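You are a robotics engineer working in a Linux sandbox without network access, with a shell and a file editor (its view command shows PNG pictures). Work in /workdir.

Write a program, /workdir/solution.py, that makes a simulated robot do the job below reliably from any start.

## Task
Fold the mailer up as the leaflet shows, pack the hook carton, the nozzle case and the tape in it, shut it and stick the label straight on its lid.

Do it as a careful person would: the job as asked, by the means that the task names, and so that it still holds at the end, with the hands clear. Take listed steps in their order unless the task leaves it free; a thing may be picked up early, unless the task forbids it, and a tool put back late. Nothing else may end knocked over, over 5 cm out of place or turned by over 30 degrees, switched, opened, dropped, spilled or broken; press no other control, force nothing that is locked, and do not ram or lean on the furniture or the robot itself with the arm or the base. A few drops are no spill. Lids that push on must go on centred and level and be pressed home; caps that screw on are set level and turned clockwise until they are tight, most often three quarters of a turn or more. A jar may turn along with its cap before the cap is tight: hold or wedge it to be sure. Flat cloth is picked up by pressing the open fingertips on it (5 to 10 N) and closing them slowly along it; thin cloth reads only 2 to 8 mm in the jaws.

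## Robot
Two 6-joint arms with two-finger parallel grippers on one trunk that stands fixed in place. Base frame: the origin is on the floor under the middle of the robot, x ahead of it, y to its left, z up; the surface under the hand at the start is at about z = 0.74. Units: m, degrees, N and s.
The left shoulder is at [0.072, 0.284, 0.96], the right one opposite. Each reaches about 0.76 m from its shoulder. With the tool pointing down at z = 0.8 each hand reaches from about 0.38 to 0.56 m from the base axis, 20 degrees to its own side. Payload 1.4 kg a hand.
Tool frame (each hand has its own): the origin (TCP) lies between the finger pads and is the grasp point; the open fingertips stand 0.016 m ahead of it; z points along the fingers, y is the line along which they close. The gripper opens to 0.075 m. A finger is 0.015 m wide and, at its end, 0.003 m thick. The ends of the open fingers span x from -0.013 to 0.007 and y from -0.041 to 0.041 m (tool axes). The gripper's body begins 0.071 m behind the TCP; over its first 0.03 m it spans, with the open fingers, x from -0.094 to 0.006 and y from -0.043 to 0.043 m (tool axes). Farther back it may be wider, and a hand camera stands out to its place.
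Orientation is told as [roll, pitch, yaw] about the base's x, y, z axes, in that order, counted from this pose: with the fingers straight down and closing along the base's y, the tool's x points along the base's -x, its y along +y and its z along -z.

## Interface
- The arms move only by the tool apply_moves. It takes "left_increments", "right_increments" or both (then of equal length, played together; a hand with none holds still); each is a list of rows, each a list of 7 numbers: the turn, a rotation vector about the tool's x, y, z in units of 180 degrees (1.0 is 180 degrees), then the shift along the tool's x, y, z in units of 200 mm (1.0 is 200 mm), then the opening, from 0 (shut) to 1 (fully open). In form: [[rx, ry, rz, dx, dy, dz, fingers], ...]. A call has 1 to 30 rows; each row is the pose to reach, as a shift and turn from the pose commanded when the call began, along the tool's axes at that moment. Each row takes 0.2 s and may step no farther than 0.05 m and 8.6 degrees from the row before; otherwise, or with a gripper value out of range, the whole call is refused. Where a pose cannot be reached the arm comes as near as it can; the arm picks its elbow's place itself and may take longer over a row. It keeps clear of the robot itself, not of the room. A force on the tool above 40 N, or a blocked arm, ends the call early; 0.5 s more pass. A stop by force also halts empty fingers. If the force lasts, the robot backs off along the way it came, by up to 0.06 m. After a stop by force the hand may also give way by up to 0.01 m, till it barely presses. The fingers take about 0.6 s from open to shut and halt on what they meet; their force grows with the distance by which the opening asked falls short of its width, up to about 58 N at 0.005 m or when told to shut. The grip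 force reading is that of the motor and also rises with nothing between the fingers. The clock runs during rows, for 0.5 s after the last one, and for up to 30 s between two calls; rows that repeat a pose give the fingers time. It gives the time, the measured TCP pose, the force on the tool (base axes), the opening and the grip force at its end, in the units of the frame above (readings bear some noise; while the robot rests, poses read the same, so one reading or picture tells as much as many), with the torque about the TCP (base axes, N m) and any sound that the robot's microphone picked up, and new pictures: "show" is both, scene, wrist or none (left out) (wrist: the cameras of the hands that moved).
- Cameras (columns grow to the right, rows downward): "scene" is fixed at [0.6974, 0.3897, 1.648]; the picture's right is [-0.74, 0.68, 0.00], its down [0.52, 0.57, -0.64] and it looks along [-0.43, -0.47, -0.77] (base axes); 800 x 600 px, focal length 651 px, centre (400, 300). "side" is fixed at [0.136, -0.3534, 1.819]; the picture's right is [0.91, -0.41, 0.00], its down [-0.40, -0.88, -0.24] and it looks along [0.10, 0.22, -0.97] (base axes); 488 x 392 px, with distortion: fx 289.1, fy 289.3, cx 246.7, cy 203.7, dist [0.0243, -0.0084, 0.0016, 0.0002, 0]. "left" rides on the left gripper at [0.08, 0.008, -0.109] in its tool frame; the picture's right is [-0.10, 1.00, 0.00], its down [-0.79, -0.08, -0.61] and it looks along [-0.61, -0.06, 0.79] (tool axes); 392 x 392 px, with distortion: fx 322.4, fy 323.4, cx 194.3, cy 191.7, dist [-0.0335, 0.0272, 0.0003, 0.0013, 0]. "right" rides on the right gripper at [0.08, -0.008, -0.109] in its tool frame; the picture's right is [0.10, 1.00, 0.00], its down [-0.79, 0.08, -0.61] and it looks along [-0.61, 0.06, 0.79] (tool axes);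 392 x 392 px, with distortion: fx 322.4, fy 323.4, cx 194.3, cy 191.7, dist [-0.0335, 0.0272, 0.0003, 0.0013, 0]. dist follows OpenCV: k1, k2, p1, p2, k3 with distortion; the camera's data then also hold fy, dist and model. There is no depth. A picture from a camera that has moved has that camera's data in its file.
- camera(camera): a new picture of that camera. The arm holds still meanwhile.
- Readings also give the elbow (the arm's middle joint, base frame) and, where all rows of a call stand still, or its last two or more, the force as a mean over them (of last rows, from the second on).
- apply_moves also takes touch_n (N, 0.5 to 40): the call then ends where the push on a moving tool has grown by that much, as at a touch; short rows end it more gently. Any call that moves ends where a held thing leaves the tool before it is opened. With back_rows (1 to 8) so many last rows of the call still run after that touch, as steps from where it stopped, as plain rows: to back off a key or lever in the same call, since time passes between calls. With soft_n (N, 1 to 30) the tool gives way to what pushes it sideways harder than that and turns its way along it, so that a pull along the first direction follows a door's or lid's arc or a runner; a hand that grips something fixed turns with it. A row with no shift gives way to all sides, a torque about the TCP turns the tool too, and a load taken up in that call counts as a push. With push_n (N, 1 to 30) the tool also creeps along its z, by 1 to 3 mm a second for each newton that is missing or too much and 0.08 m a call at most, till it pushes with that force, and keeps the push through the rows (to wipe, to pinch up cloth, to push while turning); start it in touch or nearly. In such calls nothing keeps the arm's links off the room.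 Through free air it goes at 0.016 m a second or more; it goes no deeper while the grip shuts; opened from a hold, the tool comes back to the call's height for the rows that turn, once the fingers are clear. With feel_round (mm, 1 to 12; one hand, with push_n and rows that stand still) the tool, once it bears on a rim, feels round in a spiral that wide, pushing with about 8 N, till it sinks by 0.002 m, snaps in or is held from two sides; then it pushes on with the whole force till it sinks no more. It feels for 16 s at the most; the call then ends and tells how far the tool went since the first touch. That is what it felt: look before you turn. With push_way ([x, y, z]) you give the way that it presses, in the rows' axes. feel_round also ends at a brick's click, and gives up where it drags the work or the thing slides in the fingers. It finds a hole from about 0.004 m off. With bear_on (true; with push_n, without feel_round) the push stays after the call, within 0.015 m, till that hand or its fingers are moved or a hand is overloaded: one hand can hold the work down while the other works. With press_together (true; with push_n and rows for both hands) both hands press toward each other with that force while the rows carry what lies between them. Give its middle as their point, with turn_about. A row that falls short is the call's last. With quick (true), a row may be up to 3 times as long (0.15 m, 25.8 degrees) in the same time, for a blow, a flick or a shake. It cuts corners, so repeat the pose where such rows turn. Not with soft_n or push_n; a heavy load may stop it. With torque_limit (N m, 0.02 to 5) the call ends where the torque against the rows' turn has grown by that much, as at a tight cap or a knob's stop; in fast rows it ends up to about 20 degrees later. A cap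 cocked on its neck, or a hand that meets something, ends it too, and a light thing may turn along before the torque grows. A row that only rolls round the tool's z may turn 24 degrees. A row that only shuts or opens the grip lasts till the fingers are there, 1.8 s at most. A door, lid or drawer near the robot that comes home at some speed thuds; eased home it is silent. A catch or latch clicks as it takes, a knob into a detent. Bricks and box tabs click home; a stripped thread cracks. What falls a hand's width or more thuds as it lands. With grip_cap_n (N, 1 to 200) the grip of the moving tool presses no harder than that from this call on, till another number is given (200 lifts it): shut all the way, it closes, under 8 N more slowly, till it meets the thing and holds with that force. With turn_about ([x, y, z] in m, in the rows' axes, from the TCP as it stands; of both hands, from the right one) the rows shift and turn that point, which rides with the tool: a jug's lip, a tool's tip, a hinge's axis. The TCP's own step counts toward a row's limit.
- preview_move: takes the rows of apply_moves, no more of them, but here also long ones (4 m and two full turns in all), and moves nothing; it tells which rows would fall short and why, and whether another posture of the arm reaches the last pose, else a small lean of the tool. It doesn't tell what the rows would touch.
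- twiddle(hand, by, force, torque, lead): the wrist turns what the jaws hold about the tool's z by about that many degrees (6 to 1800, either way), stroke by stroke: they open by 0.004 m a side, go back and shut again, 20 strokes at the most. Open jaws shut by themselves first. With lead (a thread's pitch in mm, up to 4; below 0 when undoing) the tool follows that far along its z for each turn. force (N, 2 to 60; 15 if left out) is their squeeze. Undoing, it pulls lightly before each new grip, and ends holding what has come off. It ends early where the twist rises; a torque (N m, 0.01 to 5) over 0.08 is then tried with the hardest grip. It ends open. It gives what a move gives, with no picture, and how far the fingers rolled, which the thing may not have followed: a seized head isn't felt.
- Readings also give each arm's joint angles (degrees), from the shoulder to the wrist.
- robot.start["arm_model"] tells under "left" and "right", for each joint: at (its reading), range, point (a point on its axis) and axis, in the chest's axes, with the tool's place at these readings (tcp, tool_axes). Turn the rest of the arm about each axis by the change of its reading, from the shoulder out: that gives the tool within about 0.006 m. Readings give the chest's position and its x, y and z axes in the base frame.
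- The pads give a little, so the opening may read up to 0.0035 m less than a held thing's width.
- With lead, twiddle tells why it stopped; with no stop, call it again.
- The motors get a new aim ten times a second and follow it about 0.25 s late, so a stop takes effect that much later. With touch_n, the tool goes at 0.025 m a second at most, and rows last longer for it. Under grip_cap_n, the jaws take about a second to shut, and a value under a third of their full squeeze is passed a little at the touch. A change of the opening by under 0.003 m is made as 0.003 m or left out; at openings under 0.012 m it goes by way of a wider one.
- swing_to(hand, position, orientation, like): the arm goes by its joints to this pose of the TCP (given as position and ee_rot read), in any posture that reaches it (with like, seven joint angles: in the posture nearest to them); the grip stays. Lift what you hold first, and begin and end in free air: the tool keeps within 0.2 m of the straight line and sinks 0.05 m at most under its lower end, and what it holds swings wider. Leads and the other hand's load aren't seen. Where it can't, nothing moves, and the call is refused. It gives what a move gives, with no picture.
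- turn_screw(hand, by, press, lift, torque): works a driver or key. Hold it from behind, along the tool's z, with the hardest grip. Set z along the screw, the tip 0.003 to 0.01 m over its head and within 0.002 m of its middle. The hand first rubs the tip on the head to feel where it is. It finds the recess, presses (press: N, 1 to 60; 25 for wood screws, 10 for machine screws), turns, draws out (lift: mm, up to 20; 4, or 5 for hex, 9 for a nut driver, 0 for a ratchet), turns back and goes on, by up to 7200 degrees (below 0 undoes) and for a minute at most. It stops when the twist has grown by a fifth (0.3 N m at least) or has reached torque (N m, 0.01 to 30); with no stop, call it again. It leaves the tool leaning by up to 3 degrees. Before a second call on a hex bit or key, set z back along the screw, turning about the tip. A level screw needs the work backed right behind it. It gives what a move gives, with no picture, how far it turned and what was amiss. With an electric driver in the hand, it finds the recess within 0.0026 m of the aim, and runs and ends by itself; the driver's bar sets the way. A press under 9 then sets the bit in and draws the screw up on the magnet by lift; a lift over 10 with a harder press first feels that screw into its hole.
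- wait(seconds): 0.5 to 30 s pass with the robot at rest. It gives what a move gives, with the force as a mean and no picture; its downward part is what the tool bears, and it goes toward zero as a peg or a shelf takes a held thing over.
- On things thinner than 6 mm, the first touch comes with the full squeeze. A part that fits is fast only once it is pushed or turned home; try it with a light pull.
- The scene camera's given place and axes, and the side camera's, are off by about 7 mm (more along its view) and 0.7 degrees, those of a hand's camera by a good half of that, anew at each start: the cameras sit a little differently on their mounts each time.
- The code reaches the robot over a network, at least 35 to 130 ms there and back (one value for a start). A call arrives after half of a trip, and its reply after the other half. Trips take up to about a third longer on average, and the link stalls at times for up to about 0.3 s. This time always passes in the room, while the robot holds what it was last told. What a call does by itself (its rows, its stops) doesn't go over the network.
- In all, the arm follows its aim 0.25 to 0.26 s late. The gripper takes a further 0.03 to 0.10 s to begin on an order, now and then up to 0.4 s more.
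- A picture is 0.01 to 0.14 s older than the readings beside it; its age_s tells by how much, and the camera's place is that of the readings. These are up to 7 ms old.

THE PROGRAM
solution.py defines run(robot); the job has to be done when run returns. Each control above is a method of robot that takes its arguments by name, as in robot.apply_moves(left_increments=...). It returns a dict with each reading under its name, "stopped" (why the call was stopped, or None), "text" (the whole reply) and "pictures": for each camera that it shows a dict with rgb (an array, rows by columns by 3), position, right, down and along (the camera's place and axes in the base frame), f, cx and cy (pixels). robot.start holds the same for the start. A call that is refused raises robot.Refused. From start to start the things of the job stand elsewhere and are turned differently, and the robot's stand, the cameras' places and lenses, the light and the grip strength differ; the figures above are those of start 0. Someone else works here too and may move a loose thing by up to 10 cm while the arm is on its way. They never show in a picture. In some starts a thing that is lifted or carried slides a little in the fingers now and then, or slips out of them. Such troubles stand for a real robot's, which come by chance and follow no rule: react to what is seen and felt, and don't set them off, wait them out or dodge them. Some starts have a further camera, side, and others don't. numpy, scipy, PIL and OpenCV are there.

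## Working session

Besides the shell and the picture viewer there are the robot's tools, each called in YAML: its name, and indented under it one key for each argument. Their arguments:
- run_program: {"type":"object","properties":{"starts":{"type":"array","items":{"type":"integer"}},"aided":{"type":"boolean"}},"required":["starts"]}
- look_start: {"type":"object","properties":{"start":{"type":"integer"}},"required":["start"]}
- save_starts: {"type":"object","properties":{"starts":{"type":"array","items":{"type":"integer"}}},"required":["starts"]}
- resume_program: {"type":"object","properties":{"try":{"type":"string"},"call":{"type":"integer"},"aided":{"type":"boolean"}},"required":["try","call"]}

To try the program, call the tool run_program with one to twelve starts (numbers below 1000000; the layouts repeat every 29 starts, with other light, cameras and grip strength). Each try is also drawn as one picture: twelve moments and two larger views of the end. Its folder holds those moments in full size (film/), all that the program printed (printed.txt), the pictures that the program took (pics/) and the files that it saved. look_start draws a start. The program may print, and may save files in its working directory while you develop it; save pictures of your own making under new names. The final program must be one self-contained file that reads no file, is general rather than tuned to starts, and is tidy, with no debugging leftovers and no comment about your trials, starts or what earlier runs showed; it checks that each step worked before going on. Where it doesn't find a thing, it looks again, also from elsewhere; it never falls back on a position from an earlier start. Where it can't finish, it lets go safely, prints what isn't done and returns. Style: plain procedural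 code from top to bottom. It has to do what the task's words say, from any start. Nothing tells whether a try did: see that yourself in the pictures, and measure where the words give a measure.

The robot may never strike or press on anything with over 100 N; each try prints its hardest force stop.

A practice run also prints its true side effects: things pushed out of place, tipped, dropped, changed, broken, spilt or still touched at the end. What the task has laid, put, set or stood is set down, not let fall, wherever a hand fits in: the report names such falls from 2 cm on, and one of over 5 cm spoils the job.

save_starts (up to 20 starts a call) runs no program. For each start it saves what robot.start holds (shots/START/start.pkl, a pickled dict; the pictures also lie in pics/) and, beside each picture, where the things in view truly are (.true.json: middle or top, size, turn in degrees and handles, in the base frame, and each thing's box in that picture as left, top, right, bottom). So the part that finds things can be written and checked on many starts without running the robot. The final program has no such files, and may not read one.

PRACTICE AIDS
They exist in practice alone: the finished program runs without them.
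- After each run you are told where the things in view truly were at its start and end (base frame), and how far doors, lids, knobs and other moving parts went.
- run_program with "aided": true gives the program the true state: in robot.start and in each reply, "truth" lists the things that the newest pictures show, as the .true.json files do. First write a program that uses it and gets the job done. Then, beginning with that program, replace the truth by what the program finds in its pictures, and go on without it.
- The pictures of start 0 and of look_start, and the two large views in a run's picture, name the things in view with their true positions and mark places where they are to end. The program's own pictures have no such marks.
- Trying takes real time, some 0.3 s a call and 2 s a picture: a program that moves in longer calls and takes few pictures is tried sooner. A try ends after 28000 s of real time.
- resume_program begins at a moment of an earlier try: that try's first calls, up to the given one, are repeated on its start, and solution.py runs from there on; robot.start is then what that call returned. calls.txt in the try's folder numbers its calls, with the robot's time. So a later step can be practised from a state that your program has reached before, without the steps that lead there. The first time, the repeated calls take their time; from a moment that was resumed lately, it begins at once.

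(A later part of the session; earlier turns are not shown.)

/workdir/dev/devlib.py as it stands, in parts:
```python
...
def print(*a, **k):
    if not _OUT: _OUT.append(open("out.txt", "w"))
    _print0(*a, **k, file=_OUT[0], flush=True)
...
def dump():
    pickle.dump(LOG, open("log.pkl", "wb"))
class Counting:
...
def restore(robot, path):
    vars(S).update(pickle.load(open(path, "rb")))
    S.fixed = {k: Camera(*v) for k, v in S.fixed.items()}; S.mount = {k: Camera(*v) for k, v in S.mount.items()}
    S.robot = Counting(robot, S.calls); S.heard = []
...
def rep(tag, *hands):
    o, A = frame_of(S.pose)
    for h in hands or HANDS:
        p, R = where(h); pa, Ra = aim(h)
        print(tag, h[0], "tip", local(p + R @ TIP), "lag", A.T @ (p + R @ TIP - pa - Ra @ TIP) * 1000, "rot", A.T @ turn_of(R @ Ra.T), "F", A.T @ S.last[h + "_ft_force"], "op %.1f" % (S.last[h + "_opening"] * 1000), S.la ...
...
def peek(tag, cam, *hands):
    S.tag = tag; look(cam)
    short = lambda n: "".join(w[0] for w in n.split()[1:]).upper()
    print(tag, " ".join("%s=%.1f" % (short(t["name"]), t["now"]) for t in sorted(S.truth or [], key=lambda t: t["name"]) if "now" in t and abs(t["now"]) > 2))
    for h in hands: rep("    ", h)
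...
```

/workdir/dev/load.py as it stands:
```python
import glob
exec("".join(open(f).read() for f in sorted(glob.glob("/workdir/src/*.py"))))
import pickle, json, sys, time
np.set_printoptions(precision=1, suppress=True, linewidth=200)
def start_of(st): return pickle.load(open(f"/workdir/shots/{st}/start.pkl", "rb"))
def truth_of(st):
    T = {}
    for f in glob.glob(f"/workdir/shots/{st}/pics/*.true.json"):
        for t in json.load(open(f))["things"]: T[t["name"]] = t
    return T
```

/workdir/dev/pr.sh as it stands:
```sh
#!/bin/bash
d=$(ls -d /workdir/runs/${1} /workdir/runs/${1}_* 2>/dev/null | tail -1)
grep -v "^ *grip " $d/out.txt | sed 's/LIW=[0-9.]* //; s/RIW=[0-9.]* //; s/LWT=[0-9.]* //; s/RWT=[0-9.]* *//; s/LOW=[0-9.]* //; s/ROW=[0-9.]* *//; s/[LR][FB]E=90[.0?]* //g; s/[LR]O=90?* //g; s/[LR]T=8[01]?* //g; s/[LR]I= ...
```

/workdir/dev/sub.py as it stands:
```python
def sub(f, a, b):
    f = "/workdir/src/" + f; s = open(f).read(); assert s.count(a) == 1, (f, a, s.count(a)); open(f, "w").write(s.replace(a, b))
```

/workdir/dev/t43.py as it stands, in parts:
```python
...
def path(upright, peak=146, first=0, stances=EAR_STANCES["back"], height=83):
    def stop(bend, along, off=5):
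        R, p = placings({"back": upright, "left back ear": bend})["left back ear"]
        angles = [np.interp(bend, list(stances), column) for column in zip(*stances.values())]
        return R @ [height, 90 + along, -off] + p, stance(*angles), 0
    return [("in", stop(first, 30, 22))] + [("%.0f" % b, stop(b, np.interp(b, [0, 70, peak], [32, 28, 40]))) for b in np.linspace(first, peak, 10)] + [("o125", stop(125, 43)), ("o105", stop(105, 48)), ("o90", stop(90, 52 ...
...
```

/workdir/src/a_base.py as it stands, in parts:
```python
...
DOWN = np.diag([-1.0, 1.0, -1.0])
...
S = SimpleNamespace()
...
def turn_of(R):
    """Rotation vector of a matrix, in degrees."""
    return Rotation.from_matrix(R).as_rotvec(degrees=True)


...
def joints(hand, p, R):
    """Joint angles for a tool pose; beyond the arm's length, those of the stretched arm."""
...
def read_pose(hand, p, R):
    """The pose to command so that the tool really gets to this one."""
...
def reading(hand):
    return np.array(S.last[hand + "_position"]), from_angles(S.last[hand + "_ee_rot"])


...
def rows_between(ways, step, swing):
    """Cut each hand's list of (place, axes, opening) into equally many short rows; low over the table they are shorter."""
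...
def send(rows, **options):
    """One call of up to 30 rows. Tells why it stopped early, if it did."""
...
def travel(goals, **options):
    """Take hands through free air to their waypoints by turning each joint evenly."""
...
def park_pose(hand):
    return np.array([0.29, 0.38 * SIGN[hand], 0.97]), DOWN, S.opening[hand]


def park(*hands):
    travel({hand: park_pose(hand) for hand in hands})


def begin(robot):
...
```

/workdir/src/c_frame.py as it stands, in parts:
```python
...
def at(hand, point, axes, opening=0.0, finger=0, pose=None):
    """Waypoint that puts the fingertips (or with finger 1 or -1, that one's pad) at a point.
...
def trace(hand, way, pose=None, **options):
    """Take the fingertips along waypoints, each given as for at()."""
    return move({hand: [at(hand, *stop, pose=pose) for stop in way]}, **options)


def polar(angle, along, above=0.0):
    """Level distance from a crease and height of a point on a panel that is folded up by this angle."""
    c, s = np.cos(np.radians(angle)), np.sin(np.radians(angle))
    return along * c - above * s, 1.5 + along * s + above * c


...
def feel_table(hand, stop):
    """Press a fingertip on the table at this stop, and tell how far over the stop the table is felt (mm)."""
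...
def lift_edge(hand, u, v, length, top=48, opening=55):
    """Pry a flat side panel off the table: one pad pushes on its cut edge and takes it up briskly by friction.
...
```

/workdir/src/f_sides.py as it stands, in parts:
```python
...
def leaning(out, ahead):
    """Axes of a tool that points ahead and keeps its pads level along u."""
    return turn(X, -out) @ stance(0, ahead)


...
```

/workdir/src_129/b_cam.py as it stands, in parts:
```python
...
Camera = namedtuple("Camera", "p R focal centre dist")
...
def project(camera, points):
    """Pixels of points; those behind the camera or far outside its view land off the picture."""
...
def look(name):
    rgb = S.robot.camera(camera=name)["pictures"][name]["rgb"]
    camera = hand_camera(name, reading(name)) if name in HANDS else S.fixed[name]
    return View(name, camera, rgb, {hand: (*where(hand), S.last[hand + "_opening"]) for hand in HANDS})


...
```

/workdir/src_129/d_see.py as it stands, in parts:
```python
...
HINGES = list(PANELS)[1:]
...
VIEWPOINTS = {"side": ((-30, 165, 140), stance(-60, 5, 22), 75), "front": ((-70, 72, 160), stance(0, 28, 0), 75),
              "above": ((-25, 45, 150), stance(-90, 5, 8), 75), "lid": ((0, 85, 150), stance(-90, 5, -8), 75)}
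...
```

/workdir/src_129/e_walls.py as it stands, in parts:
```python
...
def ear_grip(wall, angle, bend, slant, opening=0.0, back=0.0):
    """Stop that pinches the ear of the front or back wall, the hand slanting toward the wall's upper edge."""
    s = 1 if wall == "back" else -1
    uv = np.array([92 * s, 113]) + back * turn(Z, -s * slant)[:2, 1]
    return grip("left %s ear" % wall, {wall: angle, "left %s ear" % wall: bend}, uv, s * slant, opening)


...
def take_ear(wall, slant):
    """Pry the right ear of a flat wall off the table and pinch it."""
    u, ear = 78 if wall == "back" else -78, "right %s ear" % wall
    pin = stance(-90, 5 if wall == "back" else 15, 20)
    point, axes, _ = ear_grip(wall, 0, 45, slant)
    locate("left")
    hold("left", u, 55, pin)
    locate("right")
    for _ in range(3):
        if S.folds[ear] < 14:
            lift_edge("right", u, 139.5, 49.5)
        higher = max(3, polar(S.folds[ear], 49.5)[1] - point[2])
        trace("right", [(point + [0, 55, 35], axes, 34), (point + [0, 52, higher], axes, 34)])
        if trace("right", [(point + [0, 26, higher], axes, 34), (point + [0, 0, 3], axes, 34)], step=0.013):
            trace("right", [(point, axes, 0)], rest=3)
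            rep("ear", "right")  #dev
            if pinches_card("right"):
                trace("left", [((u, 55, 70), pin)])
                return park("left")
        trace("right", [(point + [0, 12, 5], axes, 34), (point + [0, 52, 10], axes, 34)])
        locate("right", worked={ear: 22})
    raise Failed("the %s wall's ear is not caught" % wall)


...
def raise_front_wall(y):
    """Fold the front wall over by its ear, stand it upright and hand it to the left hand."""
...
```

```bash
cd /workdir && python3 - <<'E'
import pickle, cv2, numpy as np
exec(open("/workdir/dev/load.py").read())
L=pickle.load(open('runs/130_start141/log.pkl','rb'))
ims=[]
for i in (42,43):
    e=L[i]; cam=Camera(*e['cam']); c=np.array([0.31,-0.14,0.8]); q=project(cam,c); size=560
    r = cam.focal[0] * 0.22 / np.linalg.norm(c - cam.p)
    M = np.array([[size / 2 / r, 0, size / 2 - q[0] * size / 2 / r], [0, size / 2 / r, size / 2 - q[1] * size / 2 / r]])
    im = cv2.warpAffine(e['rgb'][...,::-1], M, (size, size), flags=cv2.INTER_CUBIC)
    ims.append(np.uint8(255*(im/255.)**0.6))
ims.append(cv2.resize(L[45]['rgb'][::-1,::-1,::-1],(560,560)))
cv2.imwrite('v/a.png',np.hstack(ims))
p,R,_=L[42]['hands']['right']; print(joints('right',p,R))
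E
sed -n 128,140p runs/130_start141/calls.txt; grep -a "STOP\|SHORT" runs/130_start141/out.txt | head -4
```

```text
[ 14.9  35.5 151.5 -62.5  54.8  34.5]
128 173.2 s camera
129 173.3 s camera
130 173.5 s camera
131 176.6 s apply_moves
132 177.6 s apply_moves
133 178.9 s apply_moves
134 179.7 s apply_moves
135 180.6 s apply_moves
136 181.5 s apply_moves
137 183.6 s apply_moves
138 184.9 s apply_moves
139 186.1 s apply_moves
140 188.8 s apply_moves
STOP stopped in row 2 (right hand): the force on the tool passed its limit 
SHORT stopped in row 2 (right hand): the force on the tool passed its limit at 40 N (the readings are from after the stop); the commanded pose is now the measured one []
STOP stopped in row 3 (right hand): the force on the tool passed its limit 
SHORT stopped in row 3 (right hand): the force on the tool passed its limit at 40 N (the readings are from after the stop); the commanded pose is now the measured one []
```

View /workdir/v/a.png

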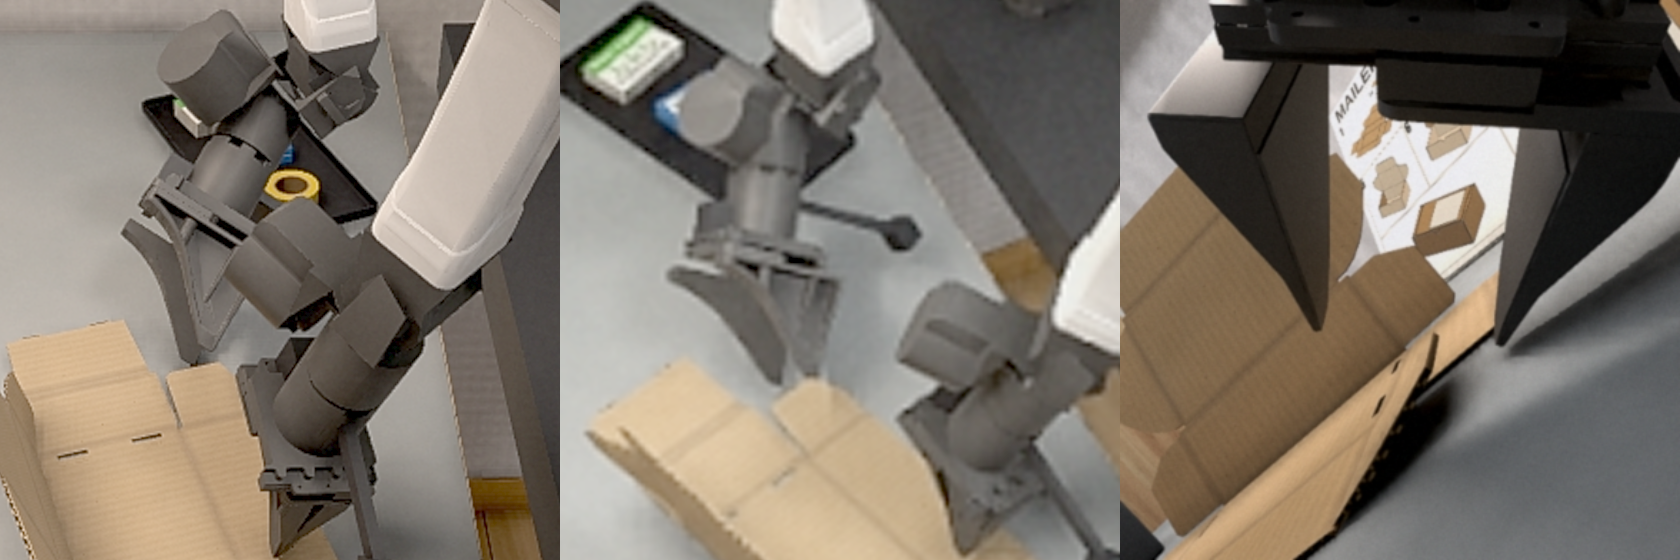

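```bash
cd /workdir && cat mk.sh && cat > dev/e7.py <<'E'
def run(robot):
    try:
        restore(robot, "/workdir/runs/130_start141/ck_0.pkl"); S.robot.n = 130
        e = [e for e in pickle.load(open("/workdir/runs/130_start141/log.pkl", "rb")) if e["tag"] == "take_ear:7"][-1]
        S.last = robot.start if "left_position" in robot.start else robot.wait(seconds=0.5)
        S.pose = e["pose"]; p, R, op = at("right", *VIEWPOINTS["side"])
        S.command = {"right": read_pose("right", p, R), "left": reading("left")}; S.opening = {"right": op, "left": 0}
        st = e["fit"]; S.pose, S.folds, S.locked = np.r_[st[:2] / 1000, st[5]], dict(zip(HINGES, st[6:])), e["locked"]
        lift_edge("right", -78, 139.5, 49.5)
        point, axes, _ = ear_grip("front", 0, 45, 45)
        rows = rows_between({"right": [at("right", point + [0, 55, 35], axes, 34), at("right", point + [0, 52, 3], axes, 34), at("right", point + [0, 26, 3], axes, 34), at("right", point + [0, 0, 3], axes, 34)]}, 0.035, 7.5)["right"]
        for row in rows:
            r = send({"right": [row]}); rep("row", "right"); print("   ", S.last["right_joint angles"], joints("right", *row[:2]), S.last["right_wrist_torque"], S.last["right_elbow"])
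            if r: print(S.last["text"]); peek("stop", "scene"); look("side"); break
    except Failed as e: print("FAILED", e)
    finally: dump()
E
./mk.sh dev/e7.py
```

```text
#!/bin/bash
cd /workdir; cat src/*.py dev/devlib.py ${1:-dev/e1.py} > solution.py; python3 -m py_compile solution.py
```

resume_program:
  try: "130_start141"
  call: 130
  aided: true

```text
start 141: the program ran to its end; ended at 197 s after 23 calls; force stops 1, the hardest at 46 N; side effects: order box front is still touched; picture: runs/131_start141/film.png
truly, at the start (base frame, m): mailer middle [0.3, -0.016, 0.741], turned -96.0 degrees; hook carton middle [0.365, -0.471, 0.752], turned -153.0 degrees; mailer inside top [0.304, -0.016, 0.743], turned -96.0 degrees; nozzle case middle [0.334, -0.398, 0.752], turned -163.0 degrees; tape middle [0.302, -0.324, 0.752], turned 23.0 degrees; label middle [0.37, 0.38, 0.815], turned -97.0 degrees; mailer front wall middle [0.214, -0.006, 0.741], turned to 0.0 degrees (shut 90.0, open 0.0); mailer back wall middle [0.386, -0.025, 0.741], turned to -0.0 degrees (shut 90.0, open 0.0); mailer left front ear middle [0.228, 0.107, 0.741], turned to -0.0 degrees (shut 90.0, open 0.0); mailer left outer wall middle [0.314, 0.11, 0.741], turned to -0.0 degrees (shut 90.0, open 0.0); mailer right front ear middle [0.202, -0.119, 0.741], turned to -0.0 degrees (shut 90.0, open 0.0); mailer right outer wall middle [0.286, -0.141, 0.741], turned to -0.0 degrees (shut 90.0, open 0.0); mailer left wall top middle [0.318, 0.145, 0.741], turned to 0.0 degrees (shut 90.0, open 0.0); mailer left back ear middle [0.397, 0.088, 0.741], turned to 0.0 degrees (shut 90.0, open 0.0); mailer right back ear middle [0.372, -0.138, 0.741], turned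 to 0.0 degrees (shut 90.0, open 0.0); mailer right wall top middle [0.282, -0.176, 0.741], turned to 0.0 degrees (shut 90.0, open 0.0)
truly, at the end (base frame, m): mailer middle [0.423, 0.081, 0.742], turned -73.0 degrees; hook carton middle [0.365, -0.471, 0.752], turned -153.0 degrees; mailer inside top [0.427, 0.082, 0.743], turned -73.0 degrees; nozzle case middle [0.334, -0.398, 0.752], turned -163.0 degrees; tape middle [0.302, -0.324, 0.752], turned 23.0 degrees; label middle [0.37, 0.38, 0.815], turned -97.0 degrees; mailer right front ear middle [0.376, -0.052, 0.748], turned to 16.8 degrees (shut 90.0, open 0.0); mailer left front ear middle [0.308, 0.164, 0.742], turned to 1.1 degrees (shut 90.0, open 0.0); mailer front wall middle [0.341, 0.055, 0.741], turned to -0.0 degrees (shut 90.0, open 0.0); mailer right wall top middle [0.472, -0.073, 0.742], turned to 1.1 degrees (shut 90.0, open 0.0); mailer right inner wall middle [0.482, -0.107, 0.743], turned to 0.1 degrees (shut 90.0, open 0.0); mailer right outer wall middle [0.461, -0.039, 0.742], turned to 0.4 degrees (shut 90.0, open 0.0); mailer left outer wall middle [0.385, 0.201, 0.742], turned to 0.0 degrees (shut 90.0, open 0.0); mailer left wall top middle [0.374, 0.236, 0.742], turned to -0.0 degrees (shut 90.0, open 0.0); mailer left back ear middle [0.448, 0.209, 0.771], turned to -1.1 degrees (shut 90.0, open 0.0); mailer right back ear middle [0.513, -0.01, 0.773], turned to 9.2 degrees (shut 90.0, open 0.0)
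truly, parts that move: mailer front wall turns from 90 (shut) to 0 (open) degrees: 0 at the start, 0 to 0.3 on the way, -0 at the end; mailer back wall turns from 90 (shut) to 0 (open) degrees: -0 at the start, -0 to 139.4 on the way, 75.4 at the end; mailer left front ear turns from 90 (shut) to 0 (open) degrees: -0 at the start, -0 to 1.1 on the way, 1.1 at the end; mailer left outer wall turns from 90 (shut) to 0 (open) degrees: -0 at the start, -0 to -0 on the way, 0 at the end; mailer right front ear turns from 90 (shut) to 0 (open) degrees: -0 at the start, -0 to 42.5 on the way, 16.8 at the end; mailer right outer wall turns from 90 (shut) to 0 (open) degrees: -0 at the start, -0 to 2.6 on the way, 0.4 at the end; mailer left wall top turns from 90 (shut) to 0 (open) degrees: 0 at the start, 0 to 0 on the way, -0 at the end; mailer left back ear turns from 90 (shut) to 0 (open) degrees: 0 at the start, -1.2 to 0 on the way, -1.1 at the end
```

```bash
cd /workdir && cut -c1-260 runs/131_start141/out.txt
```

```text
lift: floor -0.1 held 13.7
row r tip [ -82.2 -129.8   47.6] lag [-2.4 -1.4 -1.1] rot [-0.3  0.3  0.3] F [ 0.1  0.6 -2.2] op 34.0 
    [30.5, 32.8, 0.0, 103.2, 28.6, 78.6, 17.1] [ 30.4  32.8 102.9  28.4  78.4  17.5] [-0.02, 0.0, -0.03] [0.2, -0.2171, 1.1821]
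row r tip [ -83.3 -133.6   47.7] lag [-1.9 -0.8 -1. ] rot [0.  0.2 0.2] F [ 1.1  0.9 -0.1] op 34.0 
    [28.2, 28.1, 0.0, 112.1, 18.3, 75.1, 18.3] [ 28.2  28.2 111.8  18.3  75.1  18.5] [-0.04, 0.02, -0.01] [0.1868, -0.2319, 1.1932]
row r tip [ -83.9 -137.8   48.7] lag [-0.8 -0.6 -0.4] rot [-0.3  0.3  0.1] F [ 2.8  1.5 -1.7] op 34.0 
    [26.0, 24.4, 0.0, 120.1, 8.3, 72.0, 19.8] [ 25.9  24.4 120.2   7.9  71.8  19.9] [-0.04, 0.01, -0.03] [0.1761, -0.2441, 1.2001]
row r tip [ -85.7 -142.5   48.2] lag [-1.  -0.8 -1.3] rot [-0.5  0.3  0.3] F [ 3.5  0.5 -1.5] op 34.0 
    [23.5, 21.7, 0.0, 127.8, -2.3, 68.6, 21.2] [ 23.5  21.5 128.   -2.9  68.3  21.6] [-0.09, 0.03, -0.02] [0.1681, -0.2528, 1.2048]
row r tip [ -86.8 -146.3   49.7] lag [-0.4  0.  -0.4] rot [-0.4  0.2  0. ] F [2.4 0.1 0.1] op 34.0 
    [21.1, 19.8, 0.0, 135.3, -14.2, 65.2, 23.7] [ 20.9  19.8 135.4 -14.6  64.8  23.7] [-0.02, 0.02, 0.01] [0.162, -0.2611, 1.208]
row r tip [ -87.9 -151.2   50.6] lag [ 0.3 -0.  -0.2] rot [-0.3 -0.   0.1] F [ 1.2 -0.1  1.5] op 34.0 
    [18.5, 19.6, 0.0, 142.2, -27.2, 61.7, 26.2] [ 18.4  19.7 142.2 -27.4  61.4  26.5] [-0.08, 0.03, -0.02] [0.1631, -0.2649, 1.209]
row r tip [ -88.3 -156.1   52.9] lag [ 1.8 -0.   1.1] rot [-0.3 -0.1  0.4] F [1.2 0.3 2.7] op 34.0 
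    [15.9, 21.4, 0.0, 147.8, -40.8, 58.1, 29.3] [ 15.8  21.6 148.4 -41.8  58.   29.8] [-0.07, 0.03, -0.01] [0.1718, -0.2679, 1.2059]
row r tip [ -91.2 -161.2   53.3] lag [0.8 0.1 0.5] rot [-0.2  0.1  0. ] F [-0.1  0.8  3. ] op 34.0 
    [13.4, 25.9, 0.0, 153.4, -57.7, 55.2, 33.8] [ 13.2  26.2 153.6 -58.4  54.9  33.9] [-0.04, 0.04, 0.0] [0.192, -0.269, 1.198]
row r tip [ -91.4 -160.    37.9] lag [ 0.6 -0.2  1.1] rot [-0.2 -0.1  0.1] F [-1.6 -0.1  2. ] op 34.0 
    [13.6, 31.2, 0.0, 153.1, -63.0, 55.3, 34.0] [ 13.5  31.7 153.2 -63.7  55.1  34.2] [-0.02, 0.05, -0.02] [0.2128, -0.263, 1.1859]
row r tip [ -91.9 -158.4   22.8] lag [ 0.1 -0.2  2. ] rot [ 0.  -0.3  0.2] F [-4.7 -3.9  7.3] op 33.8 
    [13.7, 36.8, 0.0, 152.6, -68.4, 55.1, 34.2] [ 13.9  37.2 152.5 -68.6  55.4  34.4] [-0.22, 0.14, -0.07] [0.2328, -0.2579, 1.1711]
STOP stopped in row 1 (right hand): the force on the tool passed its limit 
row r tip [ -82.9 -154.1   23.8] lag [-0. -0. -0.] rot [0. 0. 0.] F [ 0.8 -0.4  0.2] op 34.0 stopped in row 1 (right hand): the force on the tool passed its limit at 46 N (the readings are from after the stop); the commanded pose is now the measured one
    [14.5, 37.3, 0.0, 150.7, -67.7, 55.3, 35.2] [ 16.9  37.6 152.8 -70.3  57.8  36.5] [-0.13, 0.07, -0.03] [0.2339, -0.255, 1.1699]
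t: 196.4
left_position: [0.3306, 0.1217, 0.7551]
left_ee_rot: [15.9, -15.9, -75.6]
left_ft_force: [-2.4, 1.4, 3.6]
left_wrist_torque: [-0.05, -0.08, -0.03]
left_opening: 0.0
left_grip_force: 37.1
left_joint angles: [39.8, 24.3, 0.0, 136.3, -2.6, 93.9, -34.4]
left_elbow: [0.1592, 0.218, 1.2009]
right_position: [0.3762, -0.0985, 0.789]
right_ee_rot: [60.5, -32.7, -19.8]
right_ft_force: [0.9, -0.2, 0.2]
right_wrist_torque: [-0.13, 0.07, -0.03]
right_opening: 0.034
right_grip_force: 0.0
right_joint angles: [14.5, 37.3, 0.0, 150.7, -67.7, 55.3, 35.2]
right_elbow: [0.2339, -0.255, 1.1699]
right joints allow a turn about the tool's z of: [80.0, -130.0]
chest position: [-0.0, 0.0, 0.96]
chest axes: [[1.0, 0.0001, 0.0001], [-0.0001, 1.0, -0.0001], [-0.0001, 0.0001, 1.0]]
stops so far: 1, the hardest at 46 N
stopped in row 1 (right hand): the force on the tool passed its limit at 46 N (the readings are from after the stop); the commanded pose is now the measured one
stop RBE=9.2 RFE=16.8
```

```bash
cd /workdir && cp -r src src_130 && python3 - <<'E'
import sys; sys.path.insert(0,'dev')
from sub import sub
sub('e_walls.py', '''        higher = max(3, polar(S.folds[ear], 49.5)[1] - point[2])
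        trace("right", [(point + [0, 55, 35], axes, 34), (point + [0, 52, higher], axes, 34)])
        if trace("right", [(point + [0, 26, higher], axes, 34), (point + [0, 0, 3], axes, 34)], step=0.013):
            trace("right", [(point, axes, 0)], rest=3)
''', '''        trace("right", [(point + [0, 55, 35], axes, 34)])
        low = feel_table("right", (point + [0, 52, 0], axes, 34)) + 5
        higher = max(low, polar(S.folds[ear], 49.5)[1] - point[2])
        print("ear floor %.1f" % (low - 5))  #dev
        trace("right", [(point + [0, 52, higher + 2], axes, 34)])
        if trace("right", [(point + [0, 26, higher], axes, 34), (point + [0, 0, max(low, 3)], axes, 34)], step=0.013):
            trace("right", [(point + [0, 0, max(low - 3, 0)], axes, 0)], rest=3)
''')
sub('e_walls.py', '''        trace("right", [(point + [0, 12, 5], axes, 34), (point + [0, 52, 10], axes, 34)])
''', '''        trace("right", [(point + [0, 12, low + 3], axes, 34), (point + [0, 52, low + 8], axes, 34), (point + [0, 55, 45], axes, 34)])
''')
E
cat > dev/e7.py <<'E'
def run(robot):
    try:
        restore(robot, "/workdir/runs/130_start141/ck_0.pkl"); S.robot.n = 115
        e = [e for e in pickle.load(open("/workdir/runs/130_start141/log.pkl", "rb")) if e["tag"] == "raise_back_wall:21"][-1]
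        S.last = robot.start if "left_position" in robot.start else robot.wait(seconds=0.5)
        S.pose = e["pose"]; p, R, op = at("right", *VIEWPOINTS["side"])
        S.command = {"right": read_pose("right", p, R), "left": read_pose("left", *park_pose("left")[:2])}; S.opening = {"right": op, "left": S.last["left_opening"]}
        st = e["fit"]; S.pose, S.folds, S.locked = np.r_[st[:2] / 1000, st[5]], dict(zip(HINGES, st[6:])), e["locked"]
        take_ear("front", 45)
        raise_front_wall(0.055)
    except Failed as e: print("FAILED", e)
    finally: dump()
E
./mk.sh dev/e7.py
```

```text
(no output)
```

resume_program:
  try: "130_start141"
  call: 115
  aided: true

```text
start 141: the program ran to its end; ended at 229 s after 50 calls; force stops 0; side effects: order box front is still touched; picture: runs/132_start141/film.png
truly, at the start (base frame, m): mailer middle [0.3, -0.016, 0.741], turned -96.0 degrees; hook carton middle [0.365, -0.471, 0.752], turned -153.0 degrees; mailer inside top [0.304, -0.016, 0.743], turned -96.0 degrees; nozzle case middle [0.334, -0.398, 0.752], turned -163.0 degrees; tape middle [0.302, -0.324, 0.752], turned 23.0 degrees; label middle [0.37, 0.38, 0.815], turned -97.0 degrees; mailer front wall middle [0.214, -0.006, 0.741], turned to 0.0 degrees (shut 90.0, open 0.0); mailer back wall middle [0.386, -0.025, 0.741], turned to -0.0 degrees (shut 90.0, open 0.0); mailer left front ear middle [0.228, 0.107, 0.741], turned to -0.0 degrees (shut 90.0, open 0.0); mailer left outer wall middle [0.314, 0.11, 0.741], turned to -0.0 degrees (shut 90.0, open 0.0); mailer right front ear middle [0.202, -0.119, 0.741], turned to -0.0 degrees (shut 90.0, open 0.0); mailer right outer wall middle [0.286, -0.141,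 0.741], turned to -0.0 degrees (shut 90.0, open 0.0); mailer left wall top middle [0.318, 0.145, 0.741], turned to 0.0 degrees (shut 90.0, open 0.0); mailer left back ear middle [0.397, 0.088, 0.741], turned to 0.0 degrees (shut 90.0, open 0.0); mailer right back ear middle [0.372, -0.138, 0.741], turned to 0.0 degrees (shut 90.0, open 0.0); mailer right wall top middle [0.282, -0.176, 0.741], turned to 0.0 degrees (shut 90.0, open 0.0)
truly, at the end (base frame, m): mailer middle [0.375, 0.084, 0.744], turned -75.0 degrees; hook carton middle [0.365, -0.471, 0.752], turned -153.0 degrees; mailer inside top [0.379, 0.086, 0.746], turned -75.0 degrees; nozzle case middle [0.334, -0.398, 0.752], turned -163.0 degrees; tape middle [0.302, -0.324, 0.752], turned 23.0 degrees; label middle [0.37, 0.38, 0.815], turned -97.0 degrees; mailer left front ear middle [0.292, 0.179, 0.778], turned to 0.9 degrees (shut 90.0, open 0.0); mailer front wall middle [0.322, 0.07, 0.779], turned to 85.6 degrees (shut 90.0, open 0.0); mailer left outer wall middle [0.342, 0.206, 0.745], turned to 0.6 degrees (shut 90.0, open 0.0); mailer left wall top middle [0.332, 0.24, 0.746], turned to -0.0 degrees (shut 90.0, open 0.0); mailer left back ear middle [0.408, 0.211, 0.771], turned to -1.1 degrees (shut 90.0, open 0.0); mailer back wall middle [0.438, 0.102, 0.773], turned to 71.9 degrees (shut 90.0, open 0.0); mailer right front ear middle [0.356, -0.039, 0.777], turned to 8.4 degrees (shut 90.0, open 0.0); mailer right inner wall middle [0.428, -0.105, 0.744], turned to 0.1 degrees (shut 90.0, open 0.0); mailer left inner wall middle [0.323, 0.274, 0.746], turned to -0.0 degrees (shut 90.0, open 0.0); mailer right wall top middle [0.418, -0.072, 0.744], turned to 0.3 degrees (shut 90.0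, open 0.0)
truly, parts that move: mailer front wall turns from 90 (shut) to 0 (open) degrees: 0 at the start, -0.2 to 110.6 on the way, 85.6 at the end; mailer back wall turns from 90 (shut) to 0 (open) degrees: -0 at the start, -0 to 139.4 on the way, 71.9 at the end; mailer left front ear turns from 90 (shut) to 0 (open) degrees: -0 at the start, -0 to 1.1 on the way, 0.9 at the end; mailer left outer wall turns from 90 (shut) to 0 (open) degrees: -0 at the start, -0 to 0.6 on the way, 0.6 at the end; mailer right front ear turns from 90 (shut) to 0 (open) degrees: -0 at the start, -0 to 45 on the way, 8.4 at the end; mailer right outer wall turns from 90 (shut) to 0 (open) degrees: -0 at the start, -0.9 to 2.6 on the way, 0.3 at the end; mailer left wall top turns from 90 (shut) to 0 (open) degrees: 0 at the start, 0 to 0 on the way, -0 at the end; mailer left back ear turns from 90 (shut) to 0 (open) degrees: 0 at the start, -1.2 to 0 on the way, -1.1 at the end
```

```bash
cd /workdir && dev/pr.sh 132_start141
```

```text
take_ear:5 c120 t163 (421 64 16) moved -0 -0 -0 err [-0.6 -0.7 -0.4] tilt 0.5 sh 0.92 
take_ear:7 c129 t171 (421 64 16) moved 0 0 -0 err [-0.3 -0.2 -0.2] tilt 0.5 sh 0.90 
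lift: floor -0.2 held 13.2
ear floor 4.6
ear r tip [ -91.3 -107. 27.9] lag [ 0.7 -0.8 3.5] rot [ 0.3 -0.5 -0.2] F [-0.9 -3.8 1.5] op 2.1 
raise_front_wall:7 c158 t215 (376 60 13) moved -14 5 13 err [ 1.1 -8.9 -0.3] tilt 1.1 sh 0.80 front=88/89 back=70 RFE=9/3 RW=-13
```

```bash
cd /workdir && awk '/^CK 4 /{p=1} p' runs/130_start126/out.txt | grep -av "^peak\|^squeezed" | cut -c1-420 | head -60; grep -rah "out of reach" runs/*/out.txt | cut -c1-400 | sed 's/[0-9.]\+/N/g' | sort | uniq -c | sort -rn | head -20
```

```text
CK 4 call 493 t 650.5 wall 1609
crease_lid:1 c498 t654 (384 -35 2) moved -0 -0 0 err [-1.1 -0.6 -0.4] tilt 0.5 sh 0.96 
lean l tip [-22.6  93.6  41.1] lag [ 39.3 -21.   30.8] rot [ -5.2 -10.    1.8] F [ 0.6 -2.1 18.5] op 8.6 
crease_lid:5 c512 t669 (447 -36 -0) moved -3 -1 -0 err [-1.3  0.1 -0.1] tilt 0.3 sh 0.98 
     l tip [-19.7  95.   41.2] lag [ 39.5 -20.6  30.9] rot [ -5.2 -10.1   1.8] F [ 0.4 -1.7 17.7] op 8.9 
     r tip [105.4 -49.9 142.9] lag [-2.2  0.1 13.3] rot [ 0.5 -2.8  1.2] F [ 0.6 -1.   5.2] op 2.2 
crease_lid:8 c526 t694 (446 -36 -1) moved -0 1 -0 err [-1.4  0.5 -0.3] tilt 0.7 sh 0.98 lid=-4/-6 flap=75/76
lean l tip [-18.2  93.2  43. ] lag [ 30.4 -16.2  24.4] rot [-4.2 -8.   1.4] F [ 0.4 -0.3 18.1] op 8.6 
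fold_wing:3 c536 t703 (403 5 -1) moved -2 0 -1 err [-0.8  0.4 -0.3] tilt 0.5 sh 0.97 
fold_wing:7 c548 t722 (404 5 -1) moved 1 0 -0 err [-1.1  0.6 -0.3] tilt 0.7 sh 0.99 RW=50/50
     r tip [ 54.6 -61.4 114.3] lag [-0.7 -3.4 -1.3] rot [-1.1  0.5 -0.5] F [ 0.  -1.   0.6] op 11.3 
fold_wing:10 c559 t739 (405 5 -1) moved 1 0 0 err [-1.5  0.1 -0.6] tilt 0.7 sh 0.98 RW=87/86
STOP out of reach
SHORT out of reach ["right hand out of reach, approached as far as the arm can: row 1 (row 1: the arm would meet the robot's body; short by 0.004 m and 1.0 degrees)"]
STOP out of reach
SHORT out of reach ["right hand out of reach, approached as far as the arm can: row 1 (row 1: the arm would meet the robot's body; short by 0.009 m and 2.0 degrees)"]
lean r tip [-40.7 -92.1  42.6] lag [ 0. -0.  0.] rot [0. 0. 0.] F [ 0.1 -0.5 12.8] op 8.6  right hand out of reach, approached as far as the arm can: row 1 (row 1: the arm would meet the robot's body; short by 0.009 m and 2.0 degrees)
fold_wing:3 c579 t761 (386 -148 -0) moved -19 -3 -0 err [-0.7 -0.9 -0.2] tilt 0.7 sh 0.98 
fold_wing:7 c591 t780 (386 -148 -1) moved 0 -0 -0 err [-1.3 -1.3 -0.2] tilt 0.9 sh 0.96 LW=51/50
     l tip [ 55.1  58.3 114.7] lag [-1.   0.3 -0.9] rot [0.1 0.3 0.2] F [0.5 1.  0.4] op 10.8 
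fold_wing:10 c602 t797 (386 -148 -1) moved -0 -0 -0 err [-1.5 -1.4 -0.3] tilt 0.7 sh 0.97 LW=89/89
CK 5 call 602 t 796.7 wall 2016
close:6 c616 t811 (393 -91 -18) moved -22 -19 -1 err [-0.3 -0.7 -0. ] tilt 0.6 sh 0.99 flap=76/76
1 90 BW=89.7 FW=89.3 LLW=88.7 L=-12.6 RFE=89.5 RIW=97.0 RLW=51.0 ROW=89.6 RWT=82.4 TF=76.1
     r tip [ 20.4 -10.4 130.1] lag [-15.  -10.4 -39.8] rot [-5.1  7.1  0.7] F [-3.4 -2.   0.9] op 49.4 
5 102 BW=89.7 FW=89.3 LLW=88.7 L=-11.7 RFE=89.5 RIW=97.0 RLW=46.5 ROW=89.6 RWT=82.4 TF=76.1
     r tip [  9.5 -10.1 118.2] lag [-18.5 -10.1 -38.6] rot [-5.1  7.2  1. ] F [-0.8 -1.6  0.3] op 49.4 
8 115 BW=89.7 FW=89.3 LLW=88.7 L=-10.4 RFE=89.5 RIW=97.0 RLW=37.1 ROW=89.6 RWT=82.4 TF=76.3
     r tip [  3.9 -12.1 108.3] lag [-20.  -12.1 -38.5] rot [-4.9  7.8  0.8] F [-2.4 -2.4  0.7] op 41.6 
14 118 BW=89.7 FW=89.3 LLW=88.7 L=-9.3 RFE=89.5 RIW=97.0 RLW=17.3 ROW=89.6 RWT=82.4 TF=80.1
     r tip [ -3.1 -11.  111.2] lag [-18.9 -11.  -36.2] rot [-4.9  7.4  0.7] F [ 4.4  3.6 -0.3] op 41.6 
27 118 BW=89.7 FW=89.3 LLW=88.7 L=-8.3 RFE=89.5 RIW=97.0 RLW=-3.0 ROW=89.6 RWT=82.4 TF=88.1
     r tip [-23.3 -13.1 104.1] lag [-21.6 -13.1 -33. ] rot [-5.2  7.7  0.6] F [ 0.9 -0.7  1.3] op 41.3 
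40 118 BW=89.7 FW=89.3 LLW=88.7 L=-7.0 RFE=89.5 RIW=97.0 RLW=-16.8 ROW=89.6 RWT=82.4 TF=101.4
     r tip [-38.3 -15.5  92.2] lag [-22.5 -15.5 -29.5] rot [-4.9  7.4  0.3] F [0.7 0.5 2. ] op 41.6 
52 118 BW=89.7 FW=89.4 LLW=88.7 L=-6.9 RFE=89.5 RIW=97.0 RLW=9.2 ROW=89.6 RWT=82.4 TF=76.4
     r tip [-50.8 -17.9  73.3] lag [-27.4 -17.9 -30.1] rot [-5.2  8.   0.6] F [0.1 0.4 1.9] op 38.6 
63 118 BW=89.5 FW=89.4 LLW=88.7 L=-12.5 RFE=89.5 RIW=97.0 RLW=10.8 ROW=89.6 RWT=82.4 TF=73.0
     r tip [-56.4 -18.7  58.8] lag [-29.5 -18.7 -30. ] rot [-5.1  7.7  0.6] F [0.9 1.1 1.3] op 38.3 
72 BW=89.5 FW=89.4 LLW=88.7 L=-8.8 RFE=89.5 RIW=97.0 RLW=11.2 ROW=89.6 RWT=82.4 TF=68.9
     r tip [-76.5 -18.2  59.9] lag [-28.6 -18.2 -26.9] rot [-5.1  7.9  0.8] F [-1.5 -2.5  2.1] op 45.4 
home BW=89.5 FW=89.4 LLW=88.7 L=-6.0 RFE=89.5 RIW=97.0 RLW=11.2 ROW=89.6 RWT=82.4 TF=60.0
     r tip [-89.6 -21.8   5.5] lag [-36.7 -21.8 -22. ] rot [-4.7  7.8  0.8] F [ 0.2  0.8 12.4] op 45.4 
wide search, share 0.16
wide search, share 0.16
wide search, share 0.16
close:9 c671 t864 (393 -91 -18) moved 0 0 0 err [  80.6 -167.6   52.8] tilt 0.1 sh 0.27 lid=90/-6 flap=89/60 RW=89/11
FAILED the mailer is not seen as it should be
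     39 STOP out of reach
     10 SHORT out of reach ["right hand out of reach, approached as far as the arm can: row N (row N: the arm would meet the robot's body; short by N m and N degrees)"]
      9 SHORT out of reach ['left hand out of reach, approached as far as the arm can: row N (row N: joint N at its end (N is at the shoulder); short by N m and N degrees)']
      9 SHORT out of reach ["left hand out of reach, approached as far as the arm can: row N (row N: the arm would meet the robot's body; short by N m and N degrees)"]
      6 SHORT out of reach ['right hand out of reach, approached as far as the arm can: row N (row N: the arm would meet the other arm; short by N m and N degrees)']
      3 SHORT out of reach ['right hand out of reach, approached as far as the arm can: row N (row N: joint N at its end (N is at the shoulder); short by N m and N degrees)']
      1 lean r tip [-N -N  N] lag [ N -N  N] rot [N N N] F [ N -N N] op N  right hand out of reach, approached as far as the arm can: row N (row N: the arm would meet the robot's body; short by N m and N degrees)
      1 gripped r tip [-N -N  N] lag [-N  N  N] rot [N N N] F [ N  -N  N] op N  right hand out of reach, approached as far as the arm can: row N (row N: the arm would meet the robot's body; short by N m and N degrees)
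      1 SHORT out of reach ['left hand out of reach, approached as far as the arm can: row N (row N: the arm would meet the other arm; short by N m and N degrees)']
      1 SHORT out of reach ["right hand out of reach, approached as far as the arm can: row N (row N: the arm can't take that pose from this posture; short by N m and N degrees)"]
```

```bash
cd /workdir && grep -rah "hand out of reach" runs/*/out.txt runs/*/printed.txt | grep -ao "[a-z]* hand out of reach.*" | cut -c1-260 | sort | uniq | shuf -n 16 --random-source=<(yes)
cat > dev/e8.py <<'E'
def run(robot):
    begin(Counting(robot)); S.pose = np.array([0.39, -0.15, 0.0])
    def show(tag):
        p, R = reading("right"); c, C = S.command["right"]
        print(tag, "read", p * 1000, "read-cmd", (p - c) * 1000, turn_of(R @ C.T), "F", S.last["right_ft_force"], [l for l in S.last["text"].split("\n") if "reach" in l or "commanded" in l])
    def raw(p, R, n=1):
        p0, R0 = S.command["right"]
        rows = [[*(turn_of(R0.T @ R) * k / n / 180), *(R0.T @ (p - p0) * k / n / 0.2), 0.0] for k in range(1, n + 1)]
        S.last = robot.apply_moves(right_increments=rows); S.command["right"] = (p, R)
    try:
        park("left")
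        R = leaning(0, 48); p0 = np.array([0.40, -0.27, 0.83])
        travel({"right": (p0, R, 0)}); show("start")
        raw(p0 - [0.12, 0, 0], R, 6); show("into body")
        raw(p0 - [0.12, 0, 0], R, 1); show("zero row")
        raw(p0, R, 6); show("back")
        S.last = robot.swing_to(hand="right", position=p0.tolist(), orientation=Rotation.from_matrix(R @ DOWN).as_euler("xyz", degrees=True).tolist(), like=S.last["right_joint angles"]); show("swing"); print(S.last["text"])
        raw(p0 + [0, 0, 0.02], R, 1); show("up")
        raw(p0, R, 1); show("down")
        # through the body's zone and out again in one call
        c, C = S.command["right"]
        rows = [[0, 0, 0, *(C.T @ np.array([-d, 0, 0]) / 0.2), 0] for d in (0.03, 0.06, 0.09, 0.12, 0.09, 0.06, 0.03, 0)]
        S.last = robot.apply_moves(right_increments=rows); show("there and back")
        raw(p0, R, 1); show("zero row")
    finally: dump()
E
./mk.sh dev/e8.py
```

```text
right hand out of reach, approached as far as the arm can: row 4 (row 4: the arm would meet the other arm; short by 0.004 m and 5.0 degrees)']
right hand out of reach, approached as far as the arm can: row 1 (row 1: the arm would meet the robot's body; short by 0.033 m and 0.0 degrees)"]
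left hand out of reach, approached as far as the arm can: row 7 (row 7: the arm would meet the robot's body; short by 0.003 m and 3.0 degrees)"]
right hand out of reach, approached as far as the arm can: row 4 (row 4: the arm would meet the robot's body; short by 0.027 m and 5.0 degrees)"]
right hand out of reach, approached as far as the arm can: row 1 (row 1: the arm would meet the other arm; short by 0.017 m and 3.0 degrees)']
right hand out of reach, approached as far as the arm can: row 1 (row 1: the arm would meet the robot's body; short by 0.011 m and 0.0 degrees)"]
left hand out of reach, approached as far as the arm can: row 5 (row 5: the arm would meet the other arm; short by 0.003 m and 2.0 degrees)
right hand out of reach, approached as far as the arm can: row 20 (row 20: joint 4 at its end (1 is at the shoulder); short by 0.007 m and 3.0 degrees)']
right hand out of reach, approached as far as the arm can: row 1 (row 1: the arm would meet the robot's body; short by 0.015 m and 0.0 degrees)
right hand out of reach, approached as far as the arm can: row 2 (row 2: the arm would meet the other arm; short by 0.007 m and 2.0 degrees)']
right hand out of reach, approached as far as the arm can: row 1 (row 1: the arm would meet the robot's body; short by 0.014 m and 0.0 degrees)
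right hand out of reach, approached as far as the arm can: row 1 (row 1: the arm would meet the other arm; short by 0.009 m and 3.0 degrees)']
right hand out of reach, approached as far as the arm can: row 10 (row 10: the arm would meet the other arm; short by 0.008 m and 1.0 degrees)']
left hand out of reach, approached as far as the arm can: row 6 (row 6: joint 4 at its end (1 is at the shoulder); short by 0.004 m and 4.0 degrees)
left hand out of reach, approached as far as the arm can: row 1 (row 1: the arm would meet the robot's body; short by 0.009 m and 3.0 degrees)"]
left hand out of reach, approached as far as the arm can: row 17 (row 17: the arm would meet the other arm; short by 0.005 m and 5.0 degrees)']
```

run_program:
  starts: [0]

```text
start 0: the program ran to its end; ended at 14 s after 10 calls; force stops 0; side effects: none; picture: runs/133_start0/film.png
truly, at the start (base frame, m): mailer middle [0.306, -0.111, 0.741], turned -69.0 degrees; hook carton middle [0.335, -0.547, 0.752], turned 154.0 degrees; mailer inside top [0.31, -0.11, 0.743], turned -69.0 degrees; nozzle case middle [0.375, -0.477, 0.752], turned 144.0 degrees; tape middle [0.415, -0.407, 0.752], turned -30.0 degrees; label middle [0.34, 0.284, 0.815], turned -98.0 degrees; mailer left outer wall middle [0.26, 0.006, 0.741], turned to -0.0 degrees (shut 90.0, open 0.0); mailer left wall top middle [0.247, 0.04, 0.741], turned to 0.0 degrees (shut 90.0, open 0.0); mailer left back ear middle [0.344, 0.026, 0.741], turned to 0.0 degrees (shut 90.0, open 0.0); mailer left front ear middle [0.185, -0.036, 0.741], turned to -0.0 degrees (shut 90.0, open 0.0); mailer left inner wall middle [0.234, 0.073, 0.741], turned to 0.0 degrees (shut 90.0, open 0.0); mailer back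 wall middle [0.387, -0.08, 0.741], turned to -0.0 degrees (shut 90.0, open 0.0); mailer front wall middle [0.226, -0.142, 0.741], turned to 0.0 degrees (shut 90.0, open 0.0); mailer left lid wing middle [0.427, 0.05, 0.741], turned to 0.0 degrees (shut 90.0, open 0.0); order tray middle [0.375, -0.477, 0.746], turned 150.0 degrees; mailer right inner wall middle [0.377, -0.295, 0.741], turned to 0.0 degrees (shut 90.0, open 0.0)
truly, at the end (base frame, m): mailer middle [0.306, -0.111, 0.741], turned -69.0 degrees; hook carton middle [0.335, -0.547, 0.752], turned 154.0 degrees; mailer inside top [0.31, -0.11, 0.743], turned -69.0 degrees; nozzle case middle [0.375, -0.477, 0.752], turned 144.0 degrees; tape middle [0.415, -0.407, 0.752], turned -30.0 degrees; label middle [0.34, 0.284, 0.815], turned -98.0 degrees; mailer right wall top middle [0.365, -0.262, 0.741], turned to 0.0 degrees (shut 90.0, open 0.0); mailer right outer wall middle [0.352, -0.229, 0.741], turned to -0.0 degrees (shut 90.0, open 0.0); mailer right inner wall middle [0.377, -0.295, 0.741], turned to 0.0 degrees (shut 90.0, open 0.0); mailer right front ear middle [0.268, -0.248, 0.741], turned to -0.0 degrees (shut 90.0, open 0.0); mailer right back ear middle [0.426, -0.186, 0.741], turned to 0.0 degrees (shut 90.0, open 0.0); mailer front wall middle [0.226, -0.142, 0.741], turned to 0.0 degrees (shut 90.0, open 0.0); mailer back wall middle [0.387, -0.08, 0.741], turned to -0.0 degrees (shut 90.0, open 0.0); order tray middle [0.375, -0.477, 0.746], turned 150.0 degrees; mailer right lid wing middle [0.504, -0.148, 0.741], turned to 0.0 degrees (shut 90.0, open 0.0); label feeder middle [0.377, 0.279, 0.777], turned -98.0 degrees
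truly, parts that move: mailer left outer wall turns from 90 (shut) to 0 (open) degrees: -0 at the start, -0 to -0 on the way, -0 at the end; mailer left wall top turns from 90 (shut) to 0 (open) degrees: 0 at the start, 0 to 0 on the way, 0 at the end; mailer left back ear turns from 90 (shut) to 0 (open) degrees: 0 at the start, 0 to 0 on the way, 0 at the end; mailer left front ear turns from 90 (shut) to 0 (open) degrees: -0 at the start, -0 to -0 on the way, -0 at the end; mailer left inner wall turns from 90 (shut) to 0 (open) degrees: 0 at the start, 0 to 0 on the way, 0 at the end; mailer back wall turns from 90 (shut) to 0 (open) degrees: -0 at the start, -0 to -0 on the way, -0 at the end; mailer front wall turns from 90 (shut) to 0 (open) degrees: 0 at the start, 0 to 0 on the way, 0 at the end; mailer left lid wing turns from 90 (shut) to 0 (open) degrees: 0 at the start, 0 to 0 on the way, 0 at the end
```

```bash
cd /workdir && cut -c1-400 runs/133_start0/out.txt
```

```text
start read [ 400.4 -268.5  829.9] read-cmd [ 0.4  1.5 -0.1] [0.1 0.  0.3] F [1.1, -0.8, 1.5] []
into body read [ 325.2 -269.   831.1] read-cmd [45.2  1.   1.1] [0.1 0.  0.3] F [3.0, -0.4, -0.8] ["right hand out of reach, approached as far as the arm can: row 4 (row 4: the arm would meet the robot's body; short by 0.004 m and 0.0 degrees)"]
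zero row read [ 325.2 -269.   831.1] read-cmd [45.2  1.   1.1] [0.1 0.  0.3] F [1.8, 0.3, -0.9] []
back read [ 444.1 -269.6  831.2] read-cmd [44.1  0.4  1.2] [ 0.1 -0.2  0. ] F [-3.4, 0.8, 1.1] []
swing read [ 400.2 -270.3  829.9] read-cmd [ 0.2 -0.3 -0.1] [0.1 0.3 0.2] F [3.3, -0.4, -1.7] []
t: 10.0
left_position: [0.288, 0.3797, 0.9695]
left_ee_rot: [0.3, 0.1, 0.0]
left_ft_force: [1.9, 0.9, 0.0]
left_wrist_torque: [0.06, 0.07, 0.06]
left_opening: 0.075
left_grip_force: 0.1
left_joint angles: [-16.2, 2.5, 0.0, 104.5, 73.1, 90.3, -16.2]
left_elbow: [0.09, 0.309, 1.224]
right_position: [0.4002, -0.2703, 0.8299]
right_ee_rot: [0.1, -47.7, 0.1]
right_ft_force: [3.3, -0.4, -1.7]
right_wrist_torque: [-0.02, 0.05, 0.02]
right_opening: 0.0
right_grip_force: 43.5
right_joint angles: [6.7, 4.1, 0.0, 151.8, -23.4, 94.8, 4.4]
right_elbow: [0.0989, -0.2951, 1.223]
chest position: [0.0001, 0.0001, 0.9601]
chest axes: [[1.0, 0.0, 0.0], [0.0, 1.0, 0.0], [0.0, 0.0, 1.0]]
up read [ 400.1 -267.8  848.9] read-cmd [ 0.1  2.2 -1.1] [0.1 0.1 0.4] F [0.7, 0.4, -2.0] []
down read [ 400.6 -268.9  829.1] read-cmd [ 0.6  1.1 -0.9] [0.1 0.1 0.2] F [0.6, 0.4, 2.6] []
there and back read [ 325.  -269.7  829.8] read-cmd [-75.    0.3  -0.2] [0.1 0.  0.2] F [1.7, 0.1, -0.9] ["right hand out of reach, approached as far as the arm can: row 3 (row 3: the arm would meet the robot's body; short by 0.014 m and 0.0 degrees)"]
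zero row read [ 325.1 -269.7  829.7] read-cmd [-74.9   0.3  -0.3] [0.1 0.  0.3] F [1.7, 0.0, -1.1] []
```

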